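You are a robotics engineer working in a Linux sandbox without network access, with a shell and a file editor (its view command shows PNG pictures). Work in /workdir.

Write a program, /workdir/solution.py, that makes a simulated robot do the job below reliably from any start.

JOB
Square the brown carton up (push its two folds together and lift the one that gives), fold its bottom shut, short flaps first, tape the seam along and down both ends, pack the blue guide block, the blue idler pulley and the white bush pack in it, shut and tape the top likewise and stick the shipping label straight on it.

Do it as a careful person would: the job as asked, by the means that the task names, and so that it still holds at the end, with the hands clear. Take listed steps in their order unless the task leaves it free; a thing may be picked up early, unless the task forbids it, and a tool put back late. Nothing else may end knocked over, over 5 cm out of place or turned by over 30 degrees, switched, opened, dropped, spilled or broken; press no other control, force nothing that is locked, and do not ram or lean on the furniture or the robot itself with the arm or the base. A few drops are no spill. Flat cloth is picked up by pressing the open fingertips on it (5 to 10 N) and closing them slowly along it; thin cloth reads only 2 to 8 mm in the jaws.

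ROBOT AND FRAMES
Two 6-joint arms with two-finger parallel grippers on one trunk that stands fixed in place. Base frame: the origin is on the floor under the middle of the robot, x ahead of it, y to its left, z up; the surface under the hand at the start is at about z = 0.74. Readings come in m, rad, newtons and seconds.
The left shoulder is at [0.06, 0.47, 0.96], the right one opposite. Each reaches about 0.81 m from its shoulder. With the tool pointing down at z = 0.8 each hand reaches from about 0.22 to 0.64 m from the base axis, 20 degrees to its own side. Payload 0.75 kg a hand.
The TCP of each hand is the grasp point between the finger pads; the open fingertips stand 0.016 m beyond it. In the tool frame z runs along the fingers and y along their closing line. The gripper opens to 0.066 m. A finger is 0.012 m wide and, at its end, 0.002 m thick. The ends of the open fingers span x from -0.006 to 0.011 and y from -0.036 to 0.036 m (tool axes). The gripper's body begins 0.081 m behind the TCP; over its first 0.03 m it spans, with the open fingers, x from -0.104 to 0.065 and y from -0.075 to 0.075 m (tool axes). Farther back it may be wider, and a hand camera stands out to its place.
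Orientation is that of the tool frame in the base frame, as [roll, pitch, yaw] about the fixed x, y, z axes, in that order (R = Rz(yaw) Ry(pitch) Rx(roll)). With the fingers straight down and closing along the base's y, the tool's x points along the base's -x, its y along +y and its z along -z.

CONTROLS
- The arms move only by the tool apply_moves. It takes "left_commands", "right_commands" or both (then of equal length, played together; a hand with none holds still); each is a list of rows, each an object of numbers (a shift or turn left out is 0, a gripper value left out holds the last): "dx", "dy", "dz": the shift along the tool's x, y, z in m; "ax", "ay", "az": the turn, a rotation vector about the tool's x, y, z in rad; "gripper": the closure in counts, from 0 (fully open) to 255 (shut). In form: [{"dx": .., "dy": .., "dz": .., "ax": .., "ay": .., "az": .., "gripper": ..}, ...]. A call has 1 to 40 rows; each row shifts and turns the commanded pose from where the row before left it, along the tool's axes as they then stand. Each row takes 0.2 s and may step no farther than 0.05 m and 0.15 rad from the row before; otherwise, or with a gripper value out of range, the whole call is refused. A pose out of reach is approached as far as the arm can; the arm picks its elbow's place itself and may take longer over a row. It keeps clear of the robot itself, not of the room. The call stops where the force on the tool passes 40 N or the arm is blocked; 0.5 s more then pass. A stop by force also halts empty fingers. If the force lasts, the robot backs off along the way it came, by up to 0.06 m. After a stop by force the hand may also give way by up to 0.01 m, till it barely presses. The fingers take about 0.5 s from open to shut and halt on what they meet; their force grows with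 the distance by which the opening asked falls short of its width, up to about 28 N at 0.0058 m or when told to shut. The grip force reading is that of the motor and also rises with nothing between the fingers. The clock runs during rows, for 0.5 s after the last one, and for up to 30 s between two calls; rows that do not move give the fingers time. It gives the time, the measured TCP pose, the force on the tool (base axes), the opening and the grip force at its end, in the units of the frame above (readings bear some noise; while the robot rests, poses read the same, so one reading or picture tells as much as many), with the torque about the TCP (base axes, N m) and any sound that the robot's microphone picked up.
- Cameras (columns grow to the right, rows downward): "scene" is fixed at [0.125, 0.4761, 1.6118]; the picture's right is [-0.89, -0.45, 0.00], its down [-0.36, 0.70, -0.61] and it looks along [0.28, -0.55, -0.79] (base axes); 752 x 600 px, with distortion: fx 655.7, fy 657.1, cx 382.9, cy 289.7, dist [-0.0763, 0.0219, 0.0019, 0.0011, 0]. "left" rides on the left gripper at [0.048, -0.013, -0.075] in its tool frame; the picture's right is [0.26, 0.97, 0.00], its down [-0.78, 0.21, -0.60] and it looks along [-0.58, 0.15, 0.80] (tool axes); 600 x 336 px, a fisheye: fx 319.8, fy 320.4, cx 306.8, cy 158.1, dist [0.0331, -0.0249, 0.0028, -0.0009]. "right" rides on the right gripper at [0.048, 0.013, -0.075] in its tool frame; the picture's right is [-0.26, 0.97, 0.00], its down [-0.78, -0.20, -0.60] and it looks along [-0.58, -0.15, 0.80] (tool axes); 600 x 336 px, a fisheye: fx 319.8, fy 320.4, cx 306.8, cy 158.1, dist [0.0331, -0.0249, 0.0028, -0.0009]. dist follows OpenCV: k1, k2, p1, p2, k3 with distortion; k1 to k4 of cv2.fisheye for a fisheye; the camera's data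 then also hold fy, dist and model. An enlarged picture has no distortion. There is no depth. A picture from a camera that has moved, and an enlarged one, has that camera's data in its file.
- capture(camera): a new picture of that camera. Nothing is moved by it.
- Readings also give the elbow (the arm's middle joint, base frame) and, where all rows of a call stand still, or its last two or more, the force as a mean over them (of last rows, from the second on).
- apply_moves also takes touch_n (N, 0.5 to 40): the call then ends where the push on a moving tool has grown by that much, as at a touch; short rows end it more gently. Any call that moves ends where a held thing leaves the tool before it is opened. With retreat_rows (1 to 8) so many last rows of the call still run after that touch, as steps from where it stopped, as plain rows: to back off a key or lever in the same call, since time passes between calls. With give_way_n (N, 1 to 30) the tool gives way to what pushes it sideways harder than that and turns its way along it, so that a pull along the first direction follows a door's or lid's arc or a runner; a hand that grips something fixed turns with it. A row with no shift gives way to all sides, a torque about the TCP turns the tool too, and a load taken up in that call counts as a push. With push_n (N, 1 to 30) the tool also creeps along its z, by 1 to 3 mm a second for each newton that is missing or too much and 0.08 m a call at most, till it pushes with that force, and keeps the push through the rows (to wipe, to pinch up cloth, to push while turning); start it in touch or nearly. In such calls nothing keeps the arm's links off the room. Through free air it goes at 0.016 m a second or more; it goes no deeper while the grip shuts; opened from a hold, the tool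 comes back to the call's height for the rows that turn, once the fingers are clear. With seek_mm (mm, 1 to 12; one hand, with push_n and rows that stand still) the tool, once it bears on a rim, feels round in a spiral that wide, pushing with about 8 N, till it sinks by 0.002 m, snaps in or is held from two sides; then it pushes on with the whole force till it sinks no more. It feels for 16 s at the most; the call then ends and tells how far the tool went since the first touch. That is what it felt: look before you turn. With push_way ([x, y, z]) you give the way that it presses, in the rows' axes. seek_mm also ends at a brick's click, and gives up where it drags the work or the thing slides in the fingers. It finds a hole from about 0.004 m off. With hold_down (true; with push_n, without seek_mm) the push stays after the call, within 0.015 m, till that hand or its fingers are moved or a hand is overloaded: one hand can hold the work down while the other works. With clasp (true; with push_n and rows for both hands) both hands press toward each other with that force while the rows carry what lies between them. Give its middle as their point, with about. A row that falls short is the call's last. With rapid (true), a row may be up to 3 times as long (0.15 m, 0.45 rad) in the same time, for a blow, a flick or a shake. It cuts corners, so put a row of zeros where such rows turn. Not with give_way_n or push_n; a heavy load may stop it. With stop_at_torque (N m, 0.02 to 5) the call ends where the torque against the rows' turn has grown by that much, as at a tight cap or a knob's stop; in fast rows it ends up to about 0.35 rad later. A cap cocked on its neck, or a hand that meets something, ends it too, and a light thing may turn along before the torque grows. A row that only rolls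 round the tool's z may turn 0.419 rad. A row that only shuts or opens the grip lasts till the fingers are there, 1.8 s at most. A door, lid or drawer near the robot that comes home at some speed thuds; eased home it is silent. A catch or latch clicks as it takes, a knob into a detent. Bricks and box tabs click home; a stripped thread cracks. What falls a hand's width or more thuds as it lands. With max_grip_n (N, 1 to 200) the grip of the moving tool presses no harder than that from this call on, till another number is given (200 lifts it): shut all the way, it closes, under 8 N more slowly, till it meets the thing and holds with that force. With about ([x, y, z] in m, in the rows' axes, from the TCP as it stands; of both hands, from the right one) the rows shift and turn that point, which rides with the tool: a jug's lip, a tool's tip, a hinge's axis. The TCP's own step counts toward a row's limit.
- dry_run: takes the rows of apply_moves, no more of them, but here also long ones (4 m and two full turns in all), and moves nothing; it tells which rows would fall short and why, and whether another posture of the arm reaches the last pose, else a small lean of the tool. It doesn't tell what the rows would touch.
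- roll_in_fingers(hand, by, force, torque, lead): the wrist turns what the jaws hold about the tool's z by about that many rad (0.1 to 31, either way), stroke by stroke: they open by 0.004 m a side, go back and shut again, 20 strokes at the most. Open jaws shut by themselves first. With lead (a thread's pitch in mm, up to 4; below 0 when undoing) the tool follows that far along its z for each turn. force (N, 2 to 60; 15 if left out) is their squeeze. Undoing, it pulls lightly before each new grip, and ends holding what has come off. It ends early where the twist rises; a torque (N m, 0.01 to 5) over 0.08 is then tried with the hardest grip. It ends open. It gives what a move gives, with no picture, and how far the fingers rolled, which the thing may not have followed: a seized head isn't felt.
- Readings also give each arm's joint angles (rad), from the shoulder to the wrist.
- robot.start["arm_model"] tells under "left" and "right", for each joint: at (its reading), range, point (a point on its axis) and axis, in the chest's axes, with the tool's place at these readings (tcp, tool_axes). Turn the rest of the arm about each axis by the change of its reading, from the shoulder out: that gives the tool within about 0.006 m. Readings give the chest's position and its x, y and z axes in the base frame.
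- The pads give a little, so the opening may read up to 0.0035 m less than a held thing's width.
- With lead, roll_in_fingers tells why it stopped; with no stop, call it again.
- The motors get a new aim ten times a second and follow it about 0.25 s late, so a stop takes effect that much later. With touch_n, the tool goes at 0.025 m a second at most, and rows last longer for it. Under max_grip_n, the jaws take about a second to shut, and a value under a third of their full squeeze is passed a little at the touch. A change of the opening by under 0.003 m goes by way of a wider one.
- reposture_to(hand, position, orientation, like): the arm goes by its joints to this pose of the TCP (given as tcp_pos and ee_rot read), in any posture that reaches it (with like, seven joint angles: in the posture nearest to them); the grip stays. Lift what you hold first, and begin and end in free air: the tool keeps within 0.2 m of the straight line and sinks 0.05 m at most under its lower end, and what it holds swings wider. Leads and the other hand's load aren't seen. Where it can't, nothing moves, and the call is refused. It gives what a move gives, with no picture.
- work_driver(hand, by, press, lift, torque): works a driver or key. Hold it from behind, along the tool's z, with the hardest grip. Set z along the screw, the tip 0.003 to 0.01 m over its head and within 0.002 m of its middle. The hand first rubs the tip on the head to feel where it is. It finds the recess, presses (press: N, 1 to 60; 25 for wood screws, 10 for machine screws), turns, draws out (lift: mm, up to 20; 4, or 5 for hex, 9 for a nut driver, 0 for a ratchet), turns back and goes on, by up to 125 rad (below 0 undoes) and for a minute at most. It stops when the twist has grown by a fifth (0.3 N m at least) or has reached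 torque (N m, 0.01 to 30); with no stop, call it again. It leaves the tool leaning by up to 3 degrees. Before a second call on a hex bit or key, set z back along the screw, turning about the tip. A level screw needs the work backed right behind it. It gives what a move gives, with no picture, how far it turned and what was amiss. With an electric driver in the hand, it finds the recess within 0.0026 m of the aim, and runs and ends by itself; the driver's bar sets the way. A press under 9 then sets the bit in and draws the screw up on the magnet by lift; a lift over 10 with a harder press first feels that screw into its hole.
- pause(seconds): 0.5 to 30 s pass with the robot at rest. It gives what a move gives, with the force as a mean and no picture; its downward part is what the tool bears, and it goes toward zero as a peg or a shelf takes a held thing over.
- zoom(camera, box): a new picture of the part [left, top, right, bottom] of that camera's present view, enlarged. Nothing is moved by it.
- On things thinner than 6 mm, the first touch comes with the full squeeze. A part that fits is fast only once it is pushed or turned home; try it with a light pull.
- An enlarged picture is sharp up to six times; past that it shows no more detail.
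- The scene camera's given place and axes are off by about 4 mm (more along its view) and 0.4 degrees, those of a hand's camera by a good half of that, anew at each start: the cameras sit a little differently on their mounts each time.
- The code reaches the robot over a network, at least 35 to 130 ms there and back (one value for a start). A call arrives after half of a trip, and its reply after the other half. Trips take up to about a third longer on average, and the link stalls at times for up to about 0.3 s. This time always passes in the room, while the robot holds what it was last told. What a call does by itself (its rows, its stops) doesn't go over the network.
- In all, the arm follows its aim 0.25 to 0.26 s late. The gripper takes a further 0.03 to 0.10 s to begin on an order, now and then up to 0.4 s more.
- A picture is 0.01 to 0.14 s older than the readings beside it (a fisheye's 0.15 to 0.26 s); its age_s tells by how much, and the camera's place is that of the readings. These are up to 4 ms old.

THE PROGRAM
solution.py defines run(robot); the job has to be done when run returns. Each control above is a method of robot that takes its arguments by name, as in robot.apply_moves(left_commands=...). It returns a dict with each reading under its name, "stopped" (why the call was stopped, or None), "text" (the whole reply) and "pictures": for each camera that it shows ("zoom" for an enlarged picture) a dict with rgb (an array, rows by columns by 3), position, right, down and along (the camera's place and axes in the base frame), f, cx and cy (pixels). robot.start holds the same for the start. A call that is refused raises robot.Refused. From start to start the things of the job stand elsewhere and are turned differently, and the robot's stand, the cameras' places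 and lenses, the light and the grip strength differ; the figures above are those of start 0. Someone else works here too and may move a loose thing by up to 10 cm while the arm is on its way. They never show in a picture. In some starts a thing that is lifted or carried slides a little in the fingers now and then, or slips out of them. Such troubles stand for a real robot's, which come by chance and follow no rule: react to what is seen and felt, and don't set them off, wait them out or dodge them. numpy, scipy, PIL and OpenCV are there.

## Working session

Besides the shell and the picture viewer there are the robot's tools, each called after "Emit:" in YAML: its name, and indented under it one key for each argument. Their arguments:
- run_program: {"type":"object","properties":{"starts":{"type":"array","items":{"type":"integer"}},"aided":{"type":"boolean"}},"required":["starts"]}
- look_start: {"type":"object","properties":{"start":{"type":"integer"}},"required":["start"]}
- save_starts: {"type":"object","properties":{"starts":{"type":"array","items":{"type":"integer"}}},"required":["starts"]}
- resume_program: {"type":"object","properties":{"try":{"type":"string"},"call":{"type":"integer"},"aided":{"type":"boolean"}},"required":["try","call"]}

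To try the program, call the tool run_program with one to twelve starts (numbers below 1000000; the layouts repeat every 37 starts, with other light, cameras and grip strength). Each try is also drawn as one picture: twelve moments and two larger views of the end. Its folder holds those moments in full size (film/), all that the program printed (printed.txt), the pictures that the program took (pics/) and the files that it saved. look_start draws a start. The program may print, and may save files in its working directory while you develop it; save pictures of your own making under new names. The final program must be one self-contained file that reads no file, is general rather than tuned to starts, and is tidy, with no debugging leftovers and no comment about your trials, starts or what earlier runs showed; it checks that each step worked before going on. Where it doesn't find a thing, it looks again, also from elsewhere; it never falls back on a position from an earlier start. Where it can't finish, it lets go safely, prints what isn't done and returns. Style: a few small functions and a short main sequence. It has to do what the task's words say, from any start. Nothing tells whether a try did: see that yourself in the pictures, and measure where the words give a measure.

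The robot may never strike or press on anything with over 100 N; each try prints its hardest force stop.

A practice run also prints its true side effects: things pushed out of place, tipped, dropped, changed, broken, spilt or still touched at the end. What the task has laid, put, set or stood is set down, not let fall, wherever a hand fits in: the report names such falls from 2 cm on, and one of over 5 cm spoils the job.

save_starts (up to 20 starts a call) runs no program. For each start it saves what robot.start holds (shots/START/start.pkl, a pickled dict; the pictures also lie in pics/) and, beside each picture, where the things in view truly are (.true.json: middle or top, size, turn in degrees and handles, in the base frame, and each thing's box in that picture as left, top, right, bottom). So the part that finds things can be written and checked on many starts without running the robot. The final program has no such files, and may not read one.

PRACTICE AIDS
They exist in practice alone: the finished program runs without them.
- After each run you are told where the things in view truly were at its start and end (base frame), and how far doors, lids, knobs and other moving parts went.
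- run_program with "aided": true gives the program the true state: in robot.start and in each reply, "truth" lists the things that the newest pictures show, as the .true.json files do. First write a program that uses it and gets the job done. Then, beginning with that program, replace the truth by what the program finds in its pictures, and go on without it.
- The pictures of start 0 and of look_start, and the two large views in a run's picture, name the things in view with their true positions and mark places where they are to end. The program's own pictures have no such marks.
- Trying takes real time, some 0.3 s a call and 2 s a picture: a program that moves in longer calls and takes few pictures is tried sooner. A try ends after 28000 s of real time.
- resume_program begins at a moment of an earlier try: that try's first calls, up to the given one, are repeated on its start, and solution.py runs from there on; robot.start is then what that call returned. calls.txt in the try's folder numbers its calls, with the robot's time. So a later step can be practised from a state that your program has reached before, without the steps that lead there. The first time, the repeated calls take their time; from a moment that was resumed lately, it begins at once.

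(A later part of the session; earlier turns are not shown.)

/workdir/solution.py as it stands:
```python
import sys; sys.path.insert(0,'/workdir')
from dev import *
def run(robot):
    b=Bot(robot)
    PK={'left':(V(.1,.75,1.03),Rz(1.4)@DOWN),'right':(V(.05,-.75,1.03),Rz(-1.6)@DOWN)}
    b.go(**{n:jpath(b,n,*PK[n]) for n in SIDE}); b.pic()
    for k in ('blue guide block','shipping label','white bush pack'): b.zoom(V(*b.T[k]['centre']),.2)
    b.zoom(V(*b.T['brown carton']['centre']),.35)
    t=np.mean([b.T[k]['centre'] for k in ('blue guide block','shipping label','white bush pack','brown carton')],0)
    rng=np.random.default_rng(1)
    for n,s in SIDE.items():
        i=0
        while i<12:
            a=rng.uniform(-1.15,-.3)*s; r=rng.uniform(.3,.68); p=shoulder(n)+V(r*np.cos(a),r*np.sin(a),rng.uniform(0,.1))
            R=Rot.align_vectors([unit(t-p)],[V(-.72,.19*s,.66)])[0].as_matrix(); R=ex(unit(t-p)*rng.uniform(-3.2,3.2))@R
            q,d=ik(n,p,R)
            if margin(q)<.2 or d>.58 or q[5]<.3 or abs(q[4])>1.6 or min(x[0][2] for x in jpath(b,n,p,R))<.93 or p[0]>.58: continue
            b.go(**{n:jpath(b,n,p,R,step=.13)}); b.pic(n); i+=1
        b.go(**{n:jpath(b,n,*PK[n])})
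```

```bash
cd /workdir && ls && ls src tmp | head -100 && cat src/a_core.py && cat build.py
```

```text
__pycache__
build.py
dev.py
kin.py
mock.py
mont.py
pics
q.py
runs
shots
solution.py
src
start0
tmp
truth.py
v.sh
src:
a_core.py

tmp:
a.png
b.png
col.py
feas.py
g.py
g2.py
herr.pkl
herr.py
herr2.py
k.py
k2.py
m0.png
m1.png
m2.png
my
plan.py
rect.py
s036.py
s037.py
sag.py
state.pkl
sw.py
turn.py
"""Erect, tape, pack, close and label a carton with two soft arms.

Lengths are in metres, forces in newtons, joint angles in radians and all other
angles in degrees. The arms are springs, so a force is exerted by aiming beyond
the point of contact by as much as the joints give under that force.
"""
import itertools
from typing import NamedTuple

import cv2
import numpy as np
from scipy.ndimage import map_coordinates
from scipy.optimize import least_squares
from scipy.spatial.transform import Rotation


class Failed(Exception):
    """A step cannot be finished."""


# ------------------------------------------------------------------ geometry

X, Y, Z = np.eye(3)
ZERO = np.zeros(3)
TABLE = 0.74


def vec(*numbers):
    return np.array(numbers, float)


def norm(v):
    return np.linalg.norm(v, axis=-1)


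def unit(v):
    return v / norm(v)[..., None]


def sin(angle):
    return np.sin(np.radians(angle))


def cos(angle):
    return np.cos(np.radians(angle))


def wrap(angle, period=360):
    return (angle + period / 2) % period - period / 2


def bearing(v):
    return np.degrees(np.arctan2(v[1], v[0]))


def rotation(vector):
    return cv2.Rodrigues(np.asarray(vector, float))[0]


def rotation_vector(matrix):
    return Rotation.from_matrix(matrix).as_rotvec()


def turn(axis, angle):
    return rotation(axis * np.radians(angle))


def pointing(heading, dip, roll=0):
    """Tool axes with the fingers dipped below a heading; at roll 0 the camera is underneath."""
    return turn(Z, heading) @ turn(Y, 90 + dip) @ turn(Z, roll)


def cuboid(xs, ys, zs):
    return np.array(list(itertools.product(xs, ys, zs)), float)


def cylinder(x, y, radius, zs):
    return np.array([(x + radius * cos(a), y + radius * sin(a), z) for a in range(0, 360, 18) for z in zs])


class Place(NamedTuple):
    """A frame that stands on the table."""
    x: float
    y: float
    yaw: float

    @property
    def axes(self):
        return turn(Z, self.yaw)

    def at(self, x=0.0, y=0.0, z=0.0):
        return self.to_world(vec(x, y, z))

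    def to_world(self, points):
        return points @ self.axes.T + (self.x, self.y, TABLE)

    def to_local(self, points):
        return (points - (self.x, self.y, TABLE)) @ self.axes

    def towards(self, other, share):
        return Place(*(self + share * vec(other.x - self.x, other.y - self.y, wrap(other.yaw - self.yaw))))


# ------------------------------------------------------------------ the arms

UPPER_ARM, ELBOW_CRANK, FOREARM, HAND = np.hypot(0.3, 0.06), np.arctan2(0.06, 0.3), 0.3, 0.2158
TIP_BEYOND_TCP = 0.016
JOINT_LOW = vec(-3.054, -1.815, 0.035, -3.054, -1.832, -3.054)
JOINT_HIGH = vec(3.054, 1.221, 3.106, 3.054, 2.199, 3.054)
STIFFNESS = vec(78, 265, 200, 100, 250, 10.4)
FRICTION = vec(0.002, 0.011, 0.007, 0.003, 0.003, 0.003)
SAG = vec(0, 0.007, 0.005, 0, 0, 0)
OPEN, SHUT = 0.066, 0.0
FAST, SLOW, CREEP = 0.18, 0.07, 0.035
ROW_TIME, ROW_SHIFT, ROW_TURN, ROWS_PER_CALL = 0.2, 0.048, 0.145, 40


class Pose(NamedTuple):
    """A waypoint: fingertips, tool axes, jaw opening, the force and moment to exert, and the speed."""
    tip: np.ndarray
    axes: np.ndarray
    gap: float = None
    push: np.ndarray = ZERO
    twist: np.ndarray = ZERO
    speed: float = FAST

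    def but(self, shift=ZERO, **changes):
        return self._replace(tip=self.tip + shift, **changes)

    def slack(self, shift=ZERO, **changes):
        return self.but(shift, push=ZERO, twist=ZERO, **changes)

    def backed(self, distance, **changes):
        return self.slack(-distance * self.axes[:, 2], **changes)

    def towards(self, goal, share):
        swing = rotation(share * rotation_vector(self.axes.T @ goal.axes))
        return Pose(self.tip + share * (goal.tip - self.tip), self.axes @ swing,
                    self.gap if goal.gap is None else goal.gap,
                    self.push + share * (goal.push - self.push), self.twist + share * (goal.twist - self.twist))

    def rows_to(self, goal):
        way = max(norm(goal.tip - self.tip), 0.25 * norm(rotation_vector(self.axes.T @ goal.axes)),
                  0.002 * norm(goal.push - self.push))
        return int(way / goal.speed / ROW_TIME) + (1 if goal.gap in (None, self.gap) else 2)


class Arm:
    """Kinematics of one arm, its latest readings and what it was last told."""

    def __init__(self, name, side, reply):
        self.name, self.side = name, side
        self.shoulder = vec(0.06, 0.47 * side, 0.96)
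        self.joint_error = np.zeros(6)
        self.camera_error = ZERO
        self.sent_gap = OPEN
        self.read(reply)
        self.forget_aim()

    def read(self, reply):
        mirror = vec(-self.side, 1, 1, -self.side, 1, -self.side)
        self.read_joints = mirror * np.delete(reply[self.name + "_joint angles"], 2)
        self.read_tcp = np.array(reply[self.name + "_tcp_pos"])
        self.read_axes = Rotation.from_euler("xyz", reply[self.name + "_ee_rot"]).as_matrix()
        self.gap = reply[self.name + "_opening"]
        self.force = np.array(reply[self.name + "_force"])

    @property
    def joints(self):
        return self.read_joints + self.joint_error

    @property
    def pose(self):
        return self.forward(self.joints)

    def forget_aim(self):
        """After a stop the robot aims at where it stands."""
        self.sent_tcp, self.sent_axes, self.sent_joints = self.read_tcp, self.read_axes, self.read_joints
        self.drag = np.zeros(6)
        self.aim_here()

    def aim_here(self):
        self.aim, self.aim_joints, self.trim = self.pose.but(gap=self.sent_gap), self.joints, ZERO

    def skeleton(self, joints):
        """Shoulder, elbow, wrist and fingertips, and the tool axes."""
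        upper = rotation(Z * joints[0]) @ rotation(Y * joints[1])
        fore = upper @ rotation(Y * joints[2])
        axes = fore @ rotation(Z * joints[3]) @ rotation(Y * joints[4]) @ rotation(Z * joints[5])
        links = [self.shoulder, upper @ (0.06, 0, 0.3), FOREARM * fore[:, 2], HAND * axes[:, 2]]
        return np.cumsum(links, axis=0), axes

    def forward(self, joints):
        points, axes = self.skeleton(joints)
        return Pose(points[3], axes)

    def postures(self, pose):
        """Joint angles for the pose with the wrist either way round; none where it is too far."""
        wrist = pose.tip - HAND * pose.axes[:, 2] - self.shoulder
        span = norm(wrist)
        if span > UPPER_ARM + FOREARM - 0.002:
            return []
        waist = np.arctan2(wrist[1], wrist[0])
        lean = (np.arctan2(norm(wrist[:2]), wrist[2]) - ELBOW_CRANK
                - np.arccos((UPPER_ARM ** 2 + span ** 2 - FOREARM ** 2) / (2 * UPPER_ARM * span)))
        elbow = np.pi + ELBOW_CRANK - np.arccos((UPPER_ARM ** 2 + FOREARM ** 2 - span ** 2) / (2 * UPPER_ARM * FOREARM))
        rest = (rotation(Z * waist) @ rotation(Y * (lean + elbow))).T @ pose.axes
        twist, spin = np.arctan2(rest[1, 2], rest[0, 2]), np.arctan2(rest[2, 1], -rest[2, 0])
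        bend = np.arccos(np.clip(rest[2, 2], -1, 1))
        return [vec(waist, lean, elbow, twist, bend, spin),
                vec(waist, lean, elbow, wrap(twist + np.pi, 2 * np.pi), -bend, wrap(spin + np.pi, 2 * np.pi))]

    def inverse(self, pose, near):
        options = [near + wrap(joints - near, 2 * np.pi) for joints in self.postures(pose)]
        return min(options, key=lambda joints: np.abs(joints - near).sum(), default=None)

    def margin(self, joints):
        """How far the joints are from their limits."""
        if joints is None:
            return -1.0
        return min((joints - self.joint_error - JOINT_LOW).min(), (JOINT_HIGH - joints + self.joint_error).min())

    def posture_for(self, poses):
        """The posture at the first pose from which all the others are reached best, or None."""
        way = [a.towards(b, share) for a, b in zip(poses, poses[1:]) for share in (0.25, 0.5, 0.75, 1)]
        best, best_score = None, -np.inf
        for first in self.postures(poses[0]):
            joints, margin = first, self.margin(first)
            for pose in way:
                if margin > 0:
                    joints = self.inverse(pose, joints)
                    margin = min(margin, self.margin(joints))
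            score = min(margin, 0.3) - 0.01 * np.abs(first - self.aim_joints).sum()
            if margin > 0.03 and score > best_score:
                best, best_score = first, score
        return best

    def reaches(self, *poses):
        return self.posture_for(poses) is not None

    def radial(self, point, dip, swing=0, roll=0):
        """Tool axes that point away from the shoulder, the way in which the arm is stiffest."""
        return pointing(bearing(point - self.shoulder) + swing, dip, roll)

    def give(self, joints, pose):
        """How far the joints give when the tool exerts the pose's force and moment."""
        (shoulder, elbow, wrist, tip), axes = self.skeleton(joints)
        hinge, fore = rotation(Z * joints[0]) @ Y, unit(wrist - elbow)
        spindles = np.array([Z, hinge, hinge, fore, rotation(fore * joints[3]) @ hinge, axes[:, 2]])
        levers = tip - np.array([shoulder, shoulder, elbow, wrist, wrist, wrist])
        return np.sum(spindles * (np.cross(levers, pose.push) + pose.twist), axis=1) / STIFFNESS

    def order(self, pose, joints=None):
        """Take the pose as the next aim; give the joint readings and the opening to ask for."""
        if joints is None:
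            joints = self.inverse(pose.but(self.trim), self.aim_joints)
        if self.margin(joints) < -0.02:
            raise Failed(f"the {self.name} hand cannot reach {pose.tip.round(3)}")
        self.drag = np.clip(self.drag + (joints - self.aim_joints) / 0.004, -1, 1)
        self.aim, self.aim_joints = pose, joints
        asked = joints - self.joint_error - SAG + FRICTION * self.drag + self.give(joints, pose)
        return np.clip(asked, JOINT_LOW + 0.005, JOINT_HIGH - 0.005), pose.gap

    def rows_needed(self, joints):
        pose = self.forward(joints).backed(TIP_BEYOND_TCP)
        swing = norm(rotation_vector(self.sent_axes.T @ pose.axes))
        return int(max(norm(pose.tip - self.sent_tcp) / ROW_SHIFT, swing / ROW_TURN,
                       np.abs(joints - self.sent_joints).max() / 0.25)) + 1

    def row(self, joints, gap):
        """The row of apply_moves that takes the commanded pose on to these joint readings."""
        pose = self.forward(joints).backed(TIP_BEYOND_TCP)
        step = np.r_[self.sent_axes.T @ (pose.tip - self.sent_tcp), rotation_vector(self.sent_axes.T @ pose.axes)]
        row = dict(zip(("dx", "dy", "dz", "ax", "ay", "az"), step.round(7).tolist()))
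        if gap != self.sent_gap:
            row["gripper"] = float(255 * (1 - gap / OPEN))
        self.sent_tcp, self.sent_axes, self.sent_joints, self.sent_gap = pose.tip, pose.axes, joints, gap
        return row

    def raised(self, joints, height):
        while self.forward(joints).tip[2] < height and joints[1] > -1.5:
            joints = joints - vec(0, 0.01, 0, 0, 0, 0)
        return joints

    def orders_to(self, poses, over):
        """Swing joint by joint to the first pose, with the fingertips above a height on the way."""
        goal = self.posture_for(poses)
        if goal is None:
            raise Failed(f"the {self.name} hand cannot work at {poses[-1].tip.round(3)}")
        count = int(np.abs(goal - self.aim_joints).max() / 0.24) + 2
        way = [self.raised(joints, over) for joints in np.linspace(self.aim_joints, goal, count)] + [goal]
        gap = self.aim.gap if poses[0].gap is None else poses[0].gap
        self.trim = ZERO
        return [self.order(self.forward(joints).but(gap=gap), joints) for joints in way]


class Rig:
    """Both arms, moved together. A plan maps each arm that moves to its waypoints."""

    def __init__(self, robot):
        self.robot = robot
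        self.left, self.right = self.arms = Arm("left", 1, robot.start), Arm("right", -1, robot.start)
        self.heard = ""

    def call(self, control, **arguments):
        reply = getattr(self.robot, control)(**arguments)
        if "left_tcp_pos" in reply:
            for arm in self.arms:
                arm.read(reply)
        self.heard += str(reply.get("heard", ""))
        return reply

    def play(self, orders):
        """Send the arms' orders as rows; say whether they ran to the end."""
        rows = {arm: [] for arm in orders}
        for index in range(max(map(len, orders.values()))):
            now = {arm: (arm.sent_joints, *own[min(index, len(own) - 1)]) for arm, own in orders.items()}
            count = max(arm.rows_needed(joints) for arm, (_, joints, _) in now.items())
            for arm, (start, joints, gap) in now.items():
                rows[arm] += [arm.row(between, gap) for between in np.linspace(start, joints, count + 1)[1:]]
        for first in range(0, max(map(len, rows.values())), ROWS_PER_CALL):
            reply = self.call("apply_moves", **{arm.name + "_commands": own[first:first + ROWS_PER_CALL]
                                                for arm, own in rows.items()})
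            if reply["stopped"]:
                for arm in self.arms:
                    arm.forget_aim()
                    arm.sent_gap = None
                return False
        for arm in orders:
            arm.aim_joints = arm.inverse(arm.forward(arm.aim_joints), arm.joints)
        return True

    def move(self, plan):
        """Go in straight lines through the waypoints, the arms in step with each other."""
        orders = {arm: [] for arm in plan}
        for index in range(max(map(len, plan.values()))):
            legs = {arm: (arm.aim, poses[min(index, len(poses) - 1)]) for arm, poses in plan.items()}
            count = max(start.rows_to(goal) for start, goal in legs.values())
            for arm, (start, goal) in legs.items():
                orders[arm] += [arm.order(start.towards(goal, (row + 1) / count)) for row in range(count)]
        return self.play(orders)

    def travel(self, plan, over):
        """Go through the air to the first waypoints, in postures that suit the following ones."""
        if not self.play({arm: arm.orders_to(poses, over) for arm, poses in plan.items()}):
            raise Failed("an arm was stopped on its way")

    def perform(self, plan, over):
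        self.travel(plan, over)
        return self.move({arm: poses[1:] for arm, poses in plan.items()})

    def settle(self, arm, tolerance=0.0015):
        """Trim away what the joints' friction leaves between the free tool and its aim."""
        for _ in range(3):
            miss = arm.aim.tip - arm.pose.tip
            if norm(miss) < tolerance:
                break
            arm.trim = arm.trim + 0.8 * np.clip(miss, -0.015, 0.015)
            self.move({arm: [arm.aim]})

    def wait(self, seconds):
        self.call("pause", seconds=seconds)
"""build.py [final] | [run_dir step] [stop=step] [x=extra.py]: writes solution.py"""
import sys,glob,pickle
src='\n\n'.join(open(f).read() for f in sorted(glob.glob('/workdir/src/*.py')))
open('/workdir/sol.py','w').write(src)
a=[x for x in sys.argv[1:] if '=' not in x]; o=dict(x.split('=') for x in sys.argv[1:] if '=' in x)
if a!=['final']:
    if a:
        a[0]=glob.glob(f'/workdir/runs/{a[0]}*')[0] if not glob.glob(f'/workdir/runs/{a[0]}') else f'/workdir/runs/{a[0]}'
        f=sorted(glob.glob(f'{a[0]}/state/{a[1]}@*.pkl'))[0]; o['resume']=f; print('try',a[0].split('/')[-1],'call',int(f.split('@')[1][:-4]))
    if 'x' in o: src+='\n\n'+open(o['x']).read()
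    src+=f'\n\nOPT={o!r}\n'+open('/workdir/hook.py').read()
open('/workdir/solution.py','w').write(src)
```

```bash
cd /workdir && cat dev.py
```

```text
import numpy as np, json, os, time, pickle, glob, cv2
from kin import *
np.set_printoptions(precision=3,suppress=True,linewidth=200)
class Hand: pass
class Bot:
    def __init__(s,robot,src=None):
        s.r=robot; s.h={n:Hand() for n in SIDE}; s.L=s.h['left']; s.Rr=s.h['right']; s.T={}; s.n=0; s.mem={}
        s.read(robot.start)
        for n,h in s.h.items(): h.name=n; h.ap=h.p.copy(); h.aR=h.R.copy(); h.g=.066
        if src:
            d,n=src; st=pickle.load(open(f'/workdir/runs/{d}/state.pkl','rb'))
            s.log={k:v for k,v in st.items() if k<=n}; s.n=n
            for k,v in st[n]['hands'].items(): s.h[k].ap,s.h[k].aR,s.h[k].g=v
            s.mem=pickle.loads(st[n]['mem']); s.T={**st[n]['T'],**s.T}
        else: s.log={}
    def read(s,r):
        if 'clock' in r:
            s.clock=r['clock']
            for n,h in s.h.items():
                h.p=np.array(r[n+'_tcp_pos']); h.R=Rot.from_euler('xyz',r[n+'_ee_rot']).as_matrix(); h.q=np.array(r[n+'_joint angles'])
                h.f=np.array(r[n+'_force']); h.t=np.array(r[n+'_torque']); h.open=r[n+'_opening']; h.ff=r[n+'_finger_force']
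        if 'truth' in r:
            s.fresh={t['name'].replace('brown carton ','') for t in r['truth']}
            for t in r['truth']: s.T[t['name'].replace('brown carton ','')]=t
    def call(s,name,**k):
        r=getattr(s.r,name)(**k); s.n+=1; s.read(r); s.last=r
        known=('left_','right_','chest','clock','truth','pictures','text','stopped','left joints allow','right joints allow','taken','stops so')
        ex_={a:b for a,b in r.items() if not a.startswith(known) and 'times;' not in a}
        if ex_ or r['stopped']: print('  ! call',s.n,r['stopped'],ex_)
        s.save()
        if any('out of reach' in a for a in ex_): raise Exception('reach')
        return r
    def save(s):
        s.log[s.n]={'hands':{n:(h.ap.copy(),h.aR.copy(),h.g) for n,h in s.h.items()},'mem':pickle.dumps(s.mem),'T':dict(s.T),'meas':{n:(h.p,h.R,h.q,h.f,h.t,h.open) for n,h in s.h.items()}}
        pickle.dump(s.log,open('state.pkl','wb'))
    def keep(s,p,c):
        os.makedirs('my',exist_ok=True); cv2.imwrite(f'my/{s.n:03d}_{c}.png',p['rgb'][:,:,::-1])
        pickle.dump({'cam':{k:v for k,v in p.items() if k!='rgb'},'T':{k:s.T[k] for k in getattr(s,'fresh',[])},'meas':s.log[s.n]['meas']},open(f'my/{s.n:03d}_{c}.pkl','wb')); return p
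    def pic(s,c='scene'): return s.keep(s.call('capture',camera=c)['pictures'][c],c)
    def zoom(s,pt,size=.3,c='scene'):
        cam=s.mem.get('scene') or {k:v for k,v in s.r.start['pictures']['scene'].items() if k!='rgb'}
        s.mem['scene']=cam
        u=project(cam,np.array([pt]))[0]; a=size/2*cam['f']/np.linalg.norm(pt-cam['position'])
        b=[max(0,u[0]-a*1.25),max(0,u[1]-a),min(752,u[0]+a*1.25),min(600,u[1]+a)]
        return s.keep(s.call('zoom',camera=c,box=[int(x) for x in b])['pictures']['zoom'],'zoom')
    def play(s,left=None,right=None,**opt):
        P={n:list(p) for n,p in (('left',left),('right',right)) if p}
        N=max(map(len,P.values()))
        for n in P:
            P[n]+=[P[n][-1]]*(N-len(P[n]))
            q=s.h[n].q
            for p,R,g in P[n]:
                q2,d=ik(n,p,R,q)
                if margin(q2)<.01 or d>.604: raise Exception(f'ik {n} {p} {q2} {d:.3f}')
                q=q2
        for i in range(0,N,40):
            k={}
            for n in P:
                h=s.h[n]; rows=[]
                for p,R,g in P[n][i:i+40]:
                    row=dict(zip(['dx','dy','dz','ax','ay','az'],map(float,np.r_[h.aR.T@(p-h.ap),rv(h.aR.T@R)])))
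                    if g is not None and g!=h.g: row['gripper']=float(np.clip(255*(1-g/.066),0,255)); h.g=g
                    rows.append(row); h.ap,h.aR=np.array(p,float),R
                k[n+'_commands']=rows
            r=s.call('apply_moves',**k,**opt)
            if r['stopped'] or opt.get('push_n') or opt.get('give_way_n'):
                for n in P: s.h[n].ap,s.h[n].aR=s.h[n].p.copy(),s.h[n].R.copy()
                s.save()
                if r['stopped']: return r
        return r
    def line(s,n,*keys,v=.2,w=.7):
        """keys: (p,R,g) with None for unchanged"""
        h=s.h[n]; p0,R0,g0=h.ap,h.aR,h.g; out=[]
        for k in keys:
            k=tuple(k)+(None,)*(4-len(k))
            p=p0 if k[0] is None else np.array(k[0],float); R=R0 if k[1] is None else k[1]; g=g0 if k[2] is None else k[2]
            a=rv(R0.T@R); N=max(1,int(np.ceil(max(np.linalg.norm(p-p0)/(k[3] or v),np.linalg.norm(a)/w)/.2-1e-6)))
            out+=[(p0+(p-p0)*t,R0@ex(a*t),g) for t in np.arange(1,N+1)/N]
            p0,R0,g0=p,R,g
        return out
    def go(s,left=None,right=None,v=.2,w=.7,**opt):
        return s.play(left and s.line('left',*left,v=v,w=w),right and s.line('right',*right,v=v,w=w),**opt)
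    def st(s,tag='',hands='lr'):
        o=f'[{s.n}] {tag} t={s.clock}'
        for n,h in s.h.items():
            if n[0] in hands: o+=f' | {n[0]} {h.p} e{np.round((h.p-h.ap)*1000).astype(int)} f{np.round(h.f).astype(int)} o{h.open*1000:.1f}'
        print(o,end=''); s.tr()
    def tr(s):
        T=s.T
        if not T: return print()
        o=' || '
        if 'brown carton' in s.fresh: c=T['brown carton']; o+=f"C{c['centre']} y{c['yaw']:.0f} t{c['tilt']}"
        for n in sorted(s.fresh):
            if 'now' in T[n] and T[n]['now'] and n not in ('back wall',): o+=' %s=%d'%(''.join(w[0] for w in n.split()[:2]),T[n]['now'])
        print(o)
def project(cam,P):
    P=np.asarray(P,float)-cam['position']; z=P@cam['along']; x=P@cam['right']; y=P@cam['down']; k=cam.get('dist')
    if cam.get('model')=='fisheye':
        r=np.hypot(x,y)+1e-12; t=np.arctan2(r,z); g=t*(1+k[0]*t**2+k[1]*t**4+k[2]*t**6+k[3]*t**8)/r; x,y=x*g,y*g
    else:
        x,y=x/z,y/z
        if k is not None:
            r2=x*x+y*y; g=1+k[0]*r2+k[1]*r2*r2
            x,y=x*g+2*k[2]*x*y+k[3]*(r2+2*x*x),y*g+k[2]*(r2+2*y*y)+2*k[3]*x*y
    return np.stack([x*cam['f']+cam['cx'],y*cam.get('fy',cam['f'])+cam['cy']],-1)
def settle(b,left=None,right=None,tol=.001,n=4):
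    G={k:np.array(v,float) for k,v in (('left',left),('right',right)) if v is not None}
    for i in range(n):
        E={k:G[k]-b.h[k].p for k in G}
        if max(np.abs(e).max() for e in E.values())<tol: break
        b.play(**{k:[(b.h[k].ap+E[k],b.h[k].aR,None)] for k in G})
def hz(b,c,box=(240,50,380,130)): return b.keep(b.call('zoom',camera=c,box=list(box))['pictures']['zoom'],'z')
X,Y,Z=np.eye(3)
def gunframe(d,a,n=Z):
    u=-(d*np.cos(a*D)+n*np.sin(a*D)); v=n*np.cos(a*D)-d*np.sin(a*D); return np.column_stack([u,v,np.cross(u,v)])
ROLLER=V(.107,-.057,0)
def gunpose(b,roller,d,a):
    G=gunframe(d,a); tp,tR=b.mem['grip']; return (roller+G@(tp-ROLLER),G@tR)
def gun(b):
    g=b.T['red tape gun']; print('   gun',*[v for k,v in g.items() if k in ('centre','yaw','tilt')],'in tool',*[np.round(1000*b.Rr.R.T@(V(*x)-b.Rr.p)) for x in (g['centre'],g['handles'][0])])
def takegun(b,tilt=35,du=.045):
    G=b.T['red tape gun']; Zr=Rz(G['yaw']*D); R=Zr@Ry(-tilt*D)@DOWN
    p=V(*G['handles'][0])+Zr@V(du,-.004,0); p[2]=.756
    b.go(right=[(p+(0,0,.08),R,.05),(p,None,None,.06)]); b.st('at gun','r')
    b.mem['grip']=(V(-.124+du,-.027,-.011),Ry(-tilt*D)@DOWN)
    b.go(right=[(None,None,0),(None,),(p+(0,0,.15),None,None,.08)]); gun(b)
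def cpose(b):
    """true middle of the walls and axes (eL left->right wall, eW front->back wall, eH bottom->top)"""
    T=b.T if hasattr(b,'T') else b; fresh=b.fresh if hasattr(b,'T') else T
    c=V(*T['brown carton']['centre']); d=V(*T['inside']['top'])-c; eL=None
    for n,s in (('front bottom flap',-1),('back bottom flap',1),('front top flap',1),('back top flap',-1)):
        if n in fresh: eL=s*unit(T[n]['axis']); break
    if eL is None: eL=Rz(T['brown carton']['yaw']*D)@X
    eW=ex(-eL*np.arctan2(.045,.086))@unit(d-eL*(d@eL))
    if 'inside' not in fresh: eW=unit(np.cross(Z,eL)); eW*=np.sign(eW@d)
    eH=np.cross(eW,eL)
    return c+.085*eW,eL,eW,eH
def jpath(b,n,p,R,g=None,step=.1,flip=False):
    h=b.h[n]; q0=ik(n,h.ap,h.aR,h.q)[0]; q1=ik(n,p,R,flip=flip)[0]; N=int(np.abs(q1-q0).max()/step)+1
    return [(*fk(n,q0+(q1-q0)*t)[:2],g) for t in np.arange(1,N+1)/N]+[(p,R,g)]
def expect(b,c,eL):
    if getattr(b.r,'__class__').__dict__.get('mock'): return c,eL,np.cross(Z,eL)
    c,e=cpose(b)[:2]; e=e*np.sign(e@eL); print('carton',c,e); return c,e,np.cross(Z,e)
TIP=V(0,0,.016)
def guntrue(b):
    """true gun frame (roll centre, axes)"""
    g=b.T['red tape gun']; c=V(*g['centre']); h=V(*g['handles'][0]); G0=b.Rr.R@b.mem['grip'][1].T
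    G=Rot.align_vectors([unit(h-c),G0[:,2]],[unit(V(-.0936,-.018,0)),Z],weights=[100,1])[0].as_matrix()
    return h-G@V(-.124,-.027,0),G
def regrip(b):
    if hasattr(type(b.r),'mock'): return
    o,G=guntrue(b); b.mem['grip']=(G.T@(b.Rr.p-o),G.T@b.Rr.R)
class Seam:
    def __init__(s,b,top,d): s.b,s.top,s.d,s.e=b,top,d,np.cross(Z,d); s.lat=0
    def G(s,x,z,a,F=(0,0)):
        p,R=gunpose(s.b,s.top+s.d*x+Z*z+s.e*s.lat,s.d,a); return (p+give('right',p,R,s.d*F[0]+Z*(F[1]+3)),R)
    def st(s,t):
        b=s.b; o,G=guntrue(b); r=o+G@ROLLER-s.top; M=np.array([s.d,s.e,Z])
        print(f'[{b.n}]',t,'roller',np.round(M@r*1000).astype(int),'a%.0f'%(np.arctan2(-G[2,0],-G[:,0]@s.d)/D),'f',np.round(M@b.Rr.f).astype(int),'o%.1f'%(b.Rr.open*1000),'' if 'red tape gun' in b.fresh else 'STALE',b.T['brown carton']['centre'],[round(b.T[n+' flap']['now']) for n in ('front bottom','back bottom','front top','back top')])
        assert b.Rr.open>.01 or hasattr(type(b.r),'mock')
    def go(s,*keys,v=.04,**k): s.b.go(right=[s.G(*x) for x in keys],v=v,**k); s.st(keys[-1])
```

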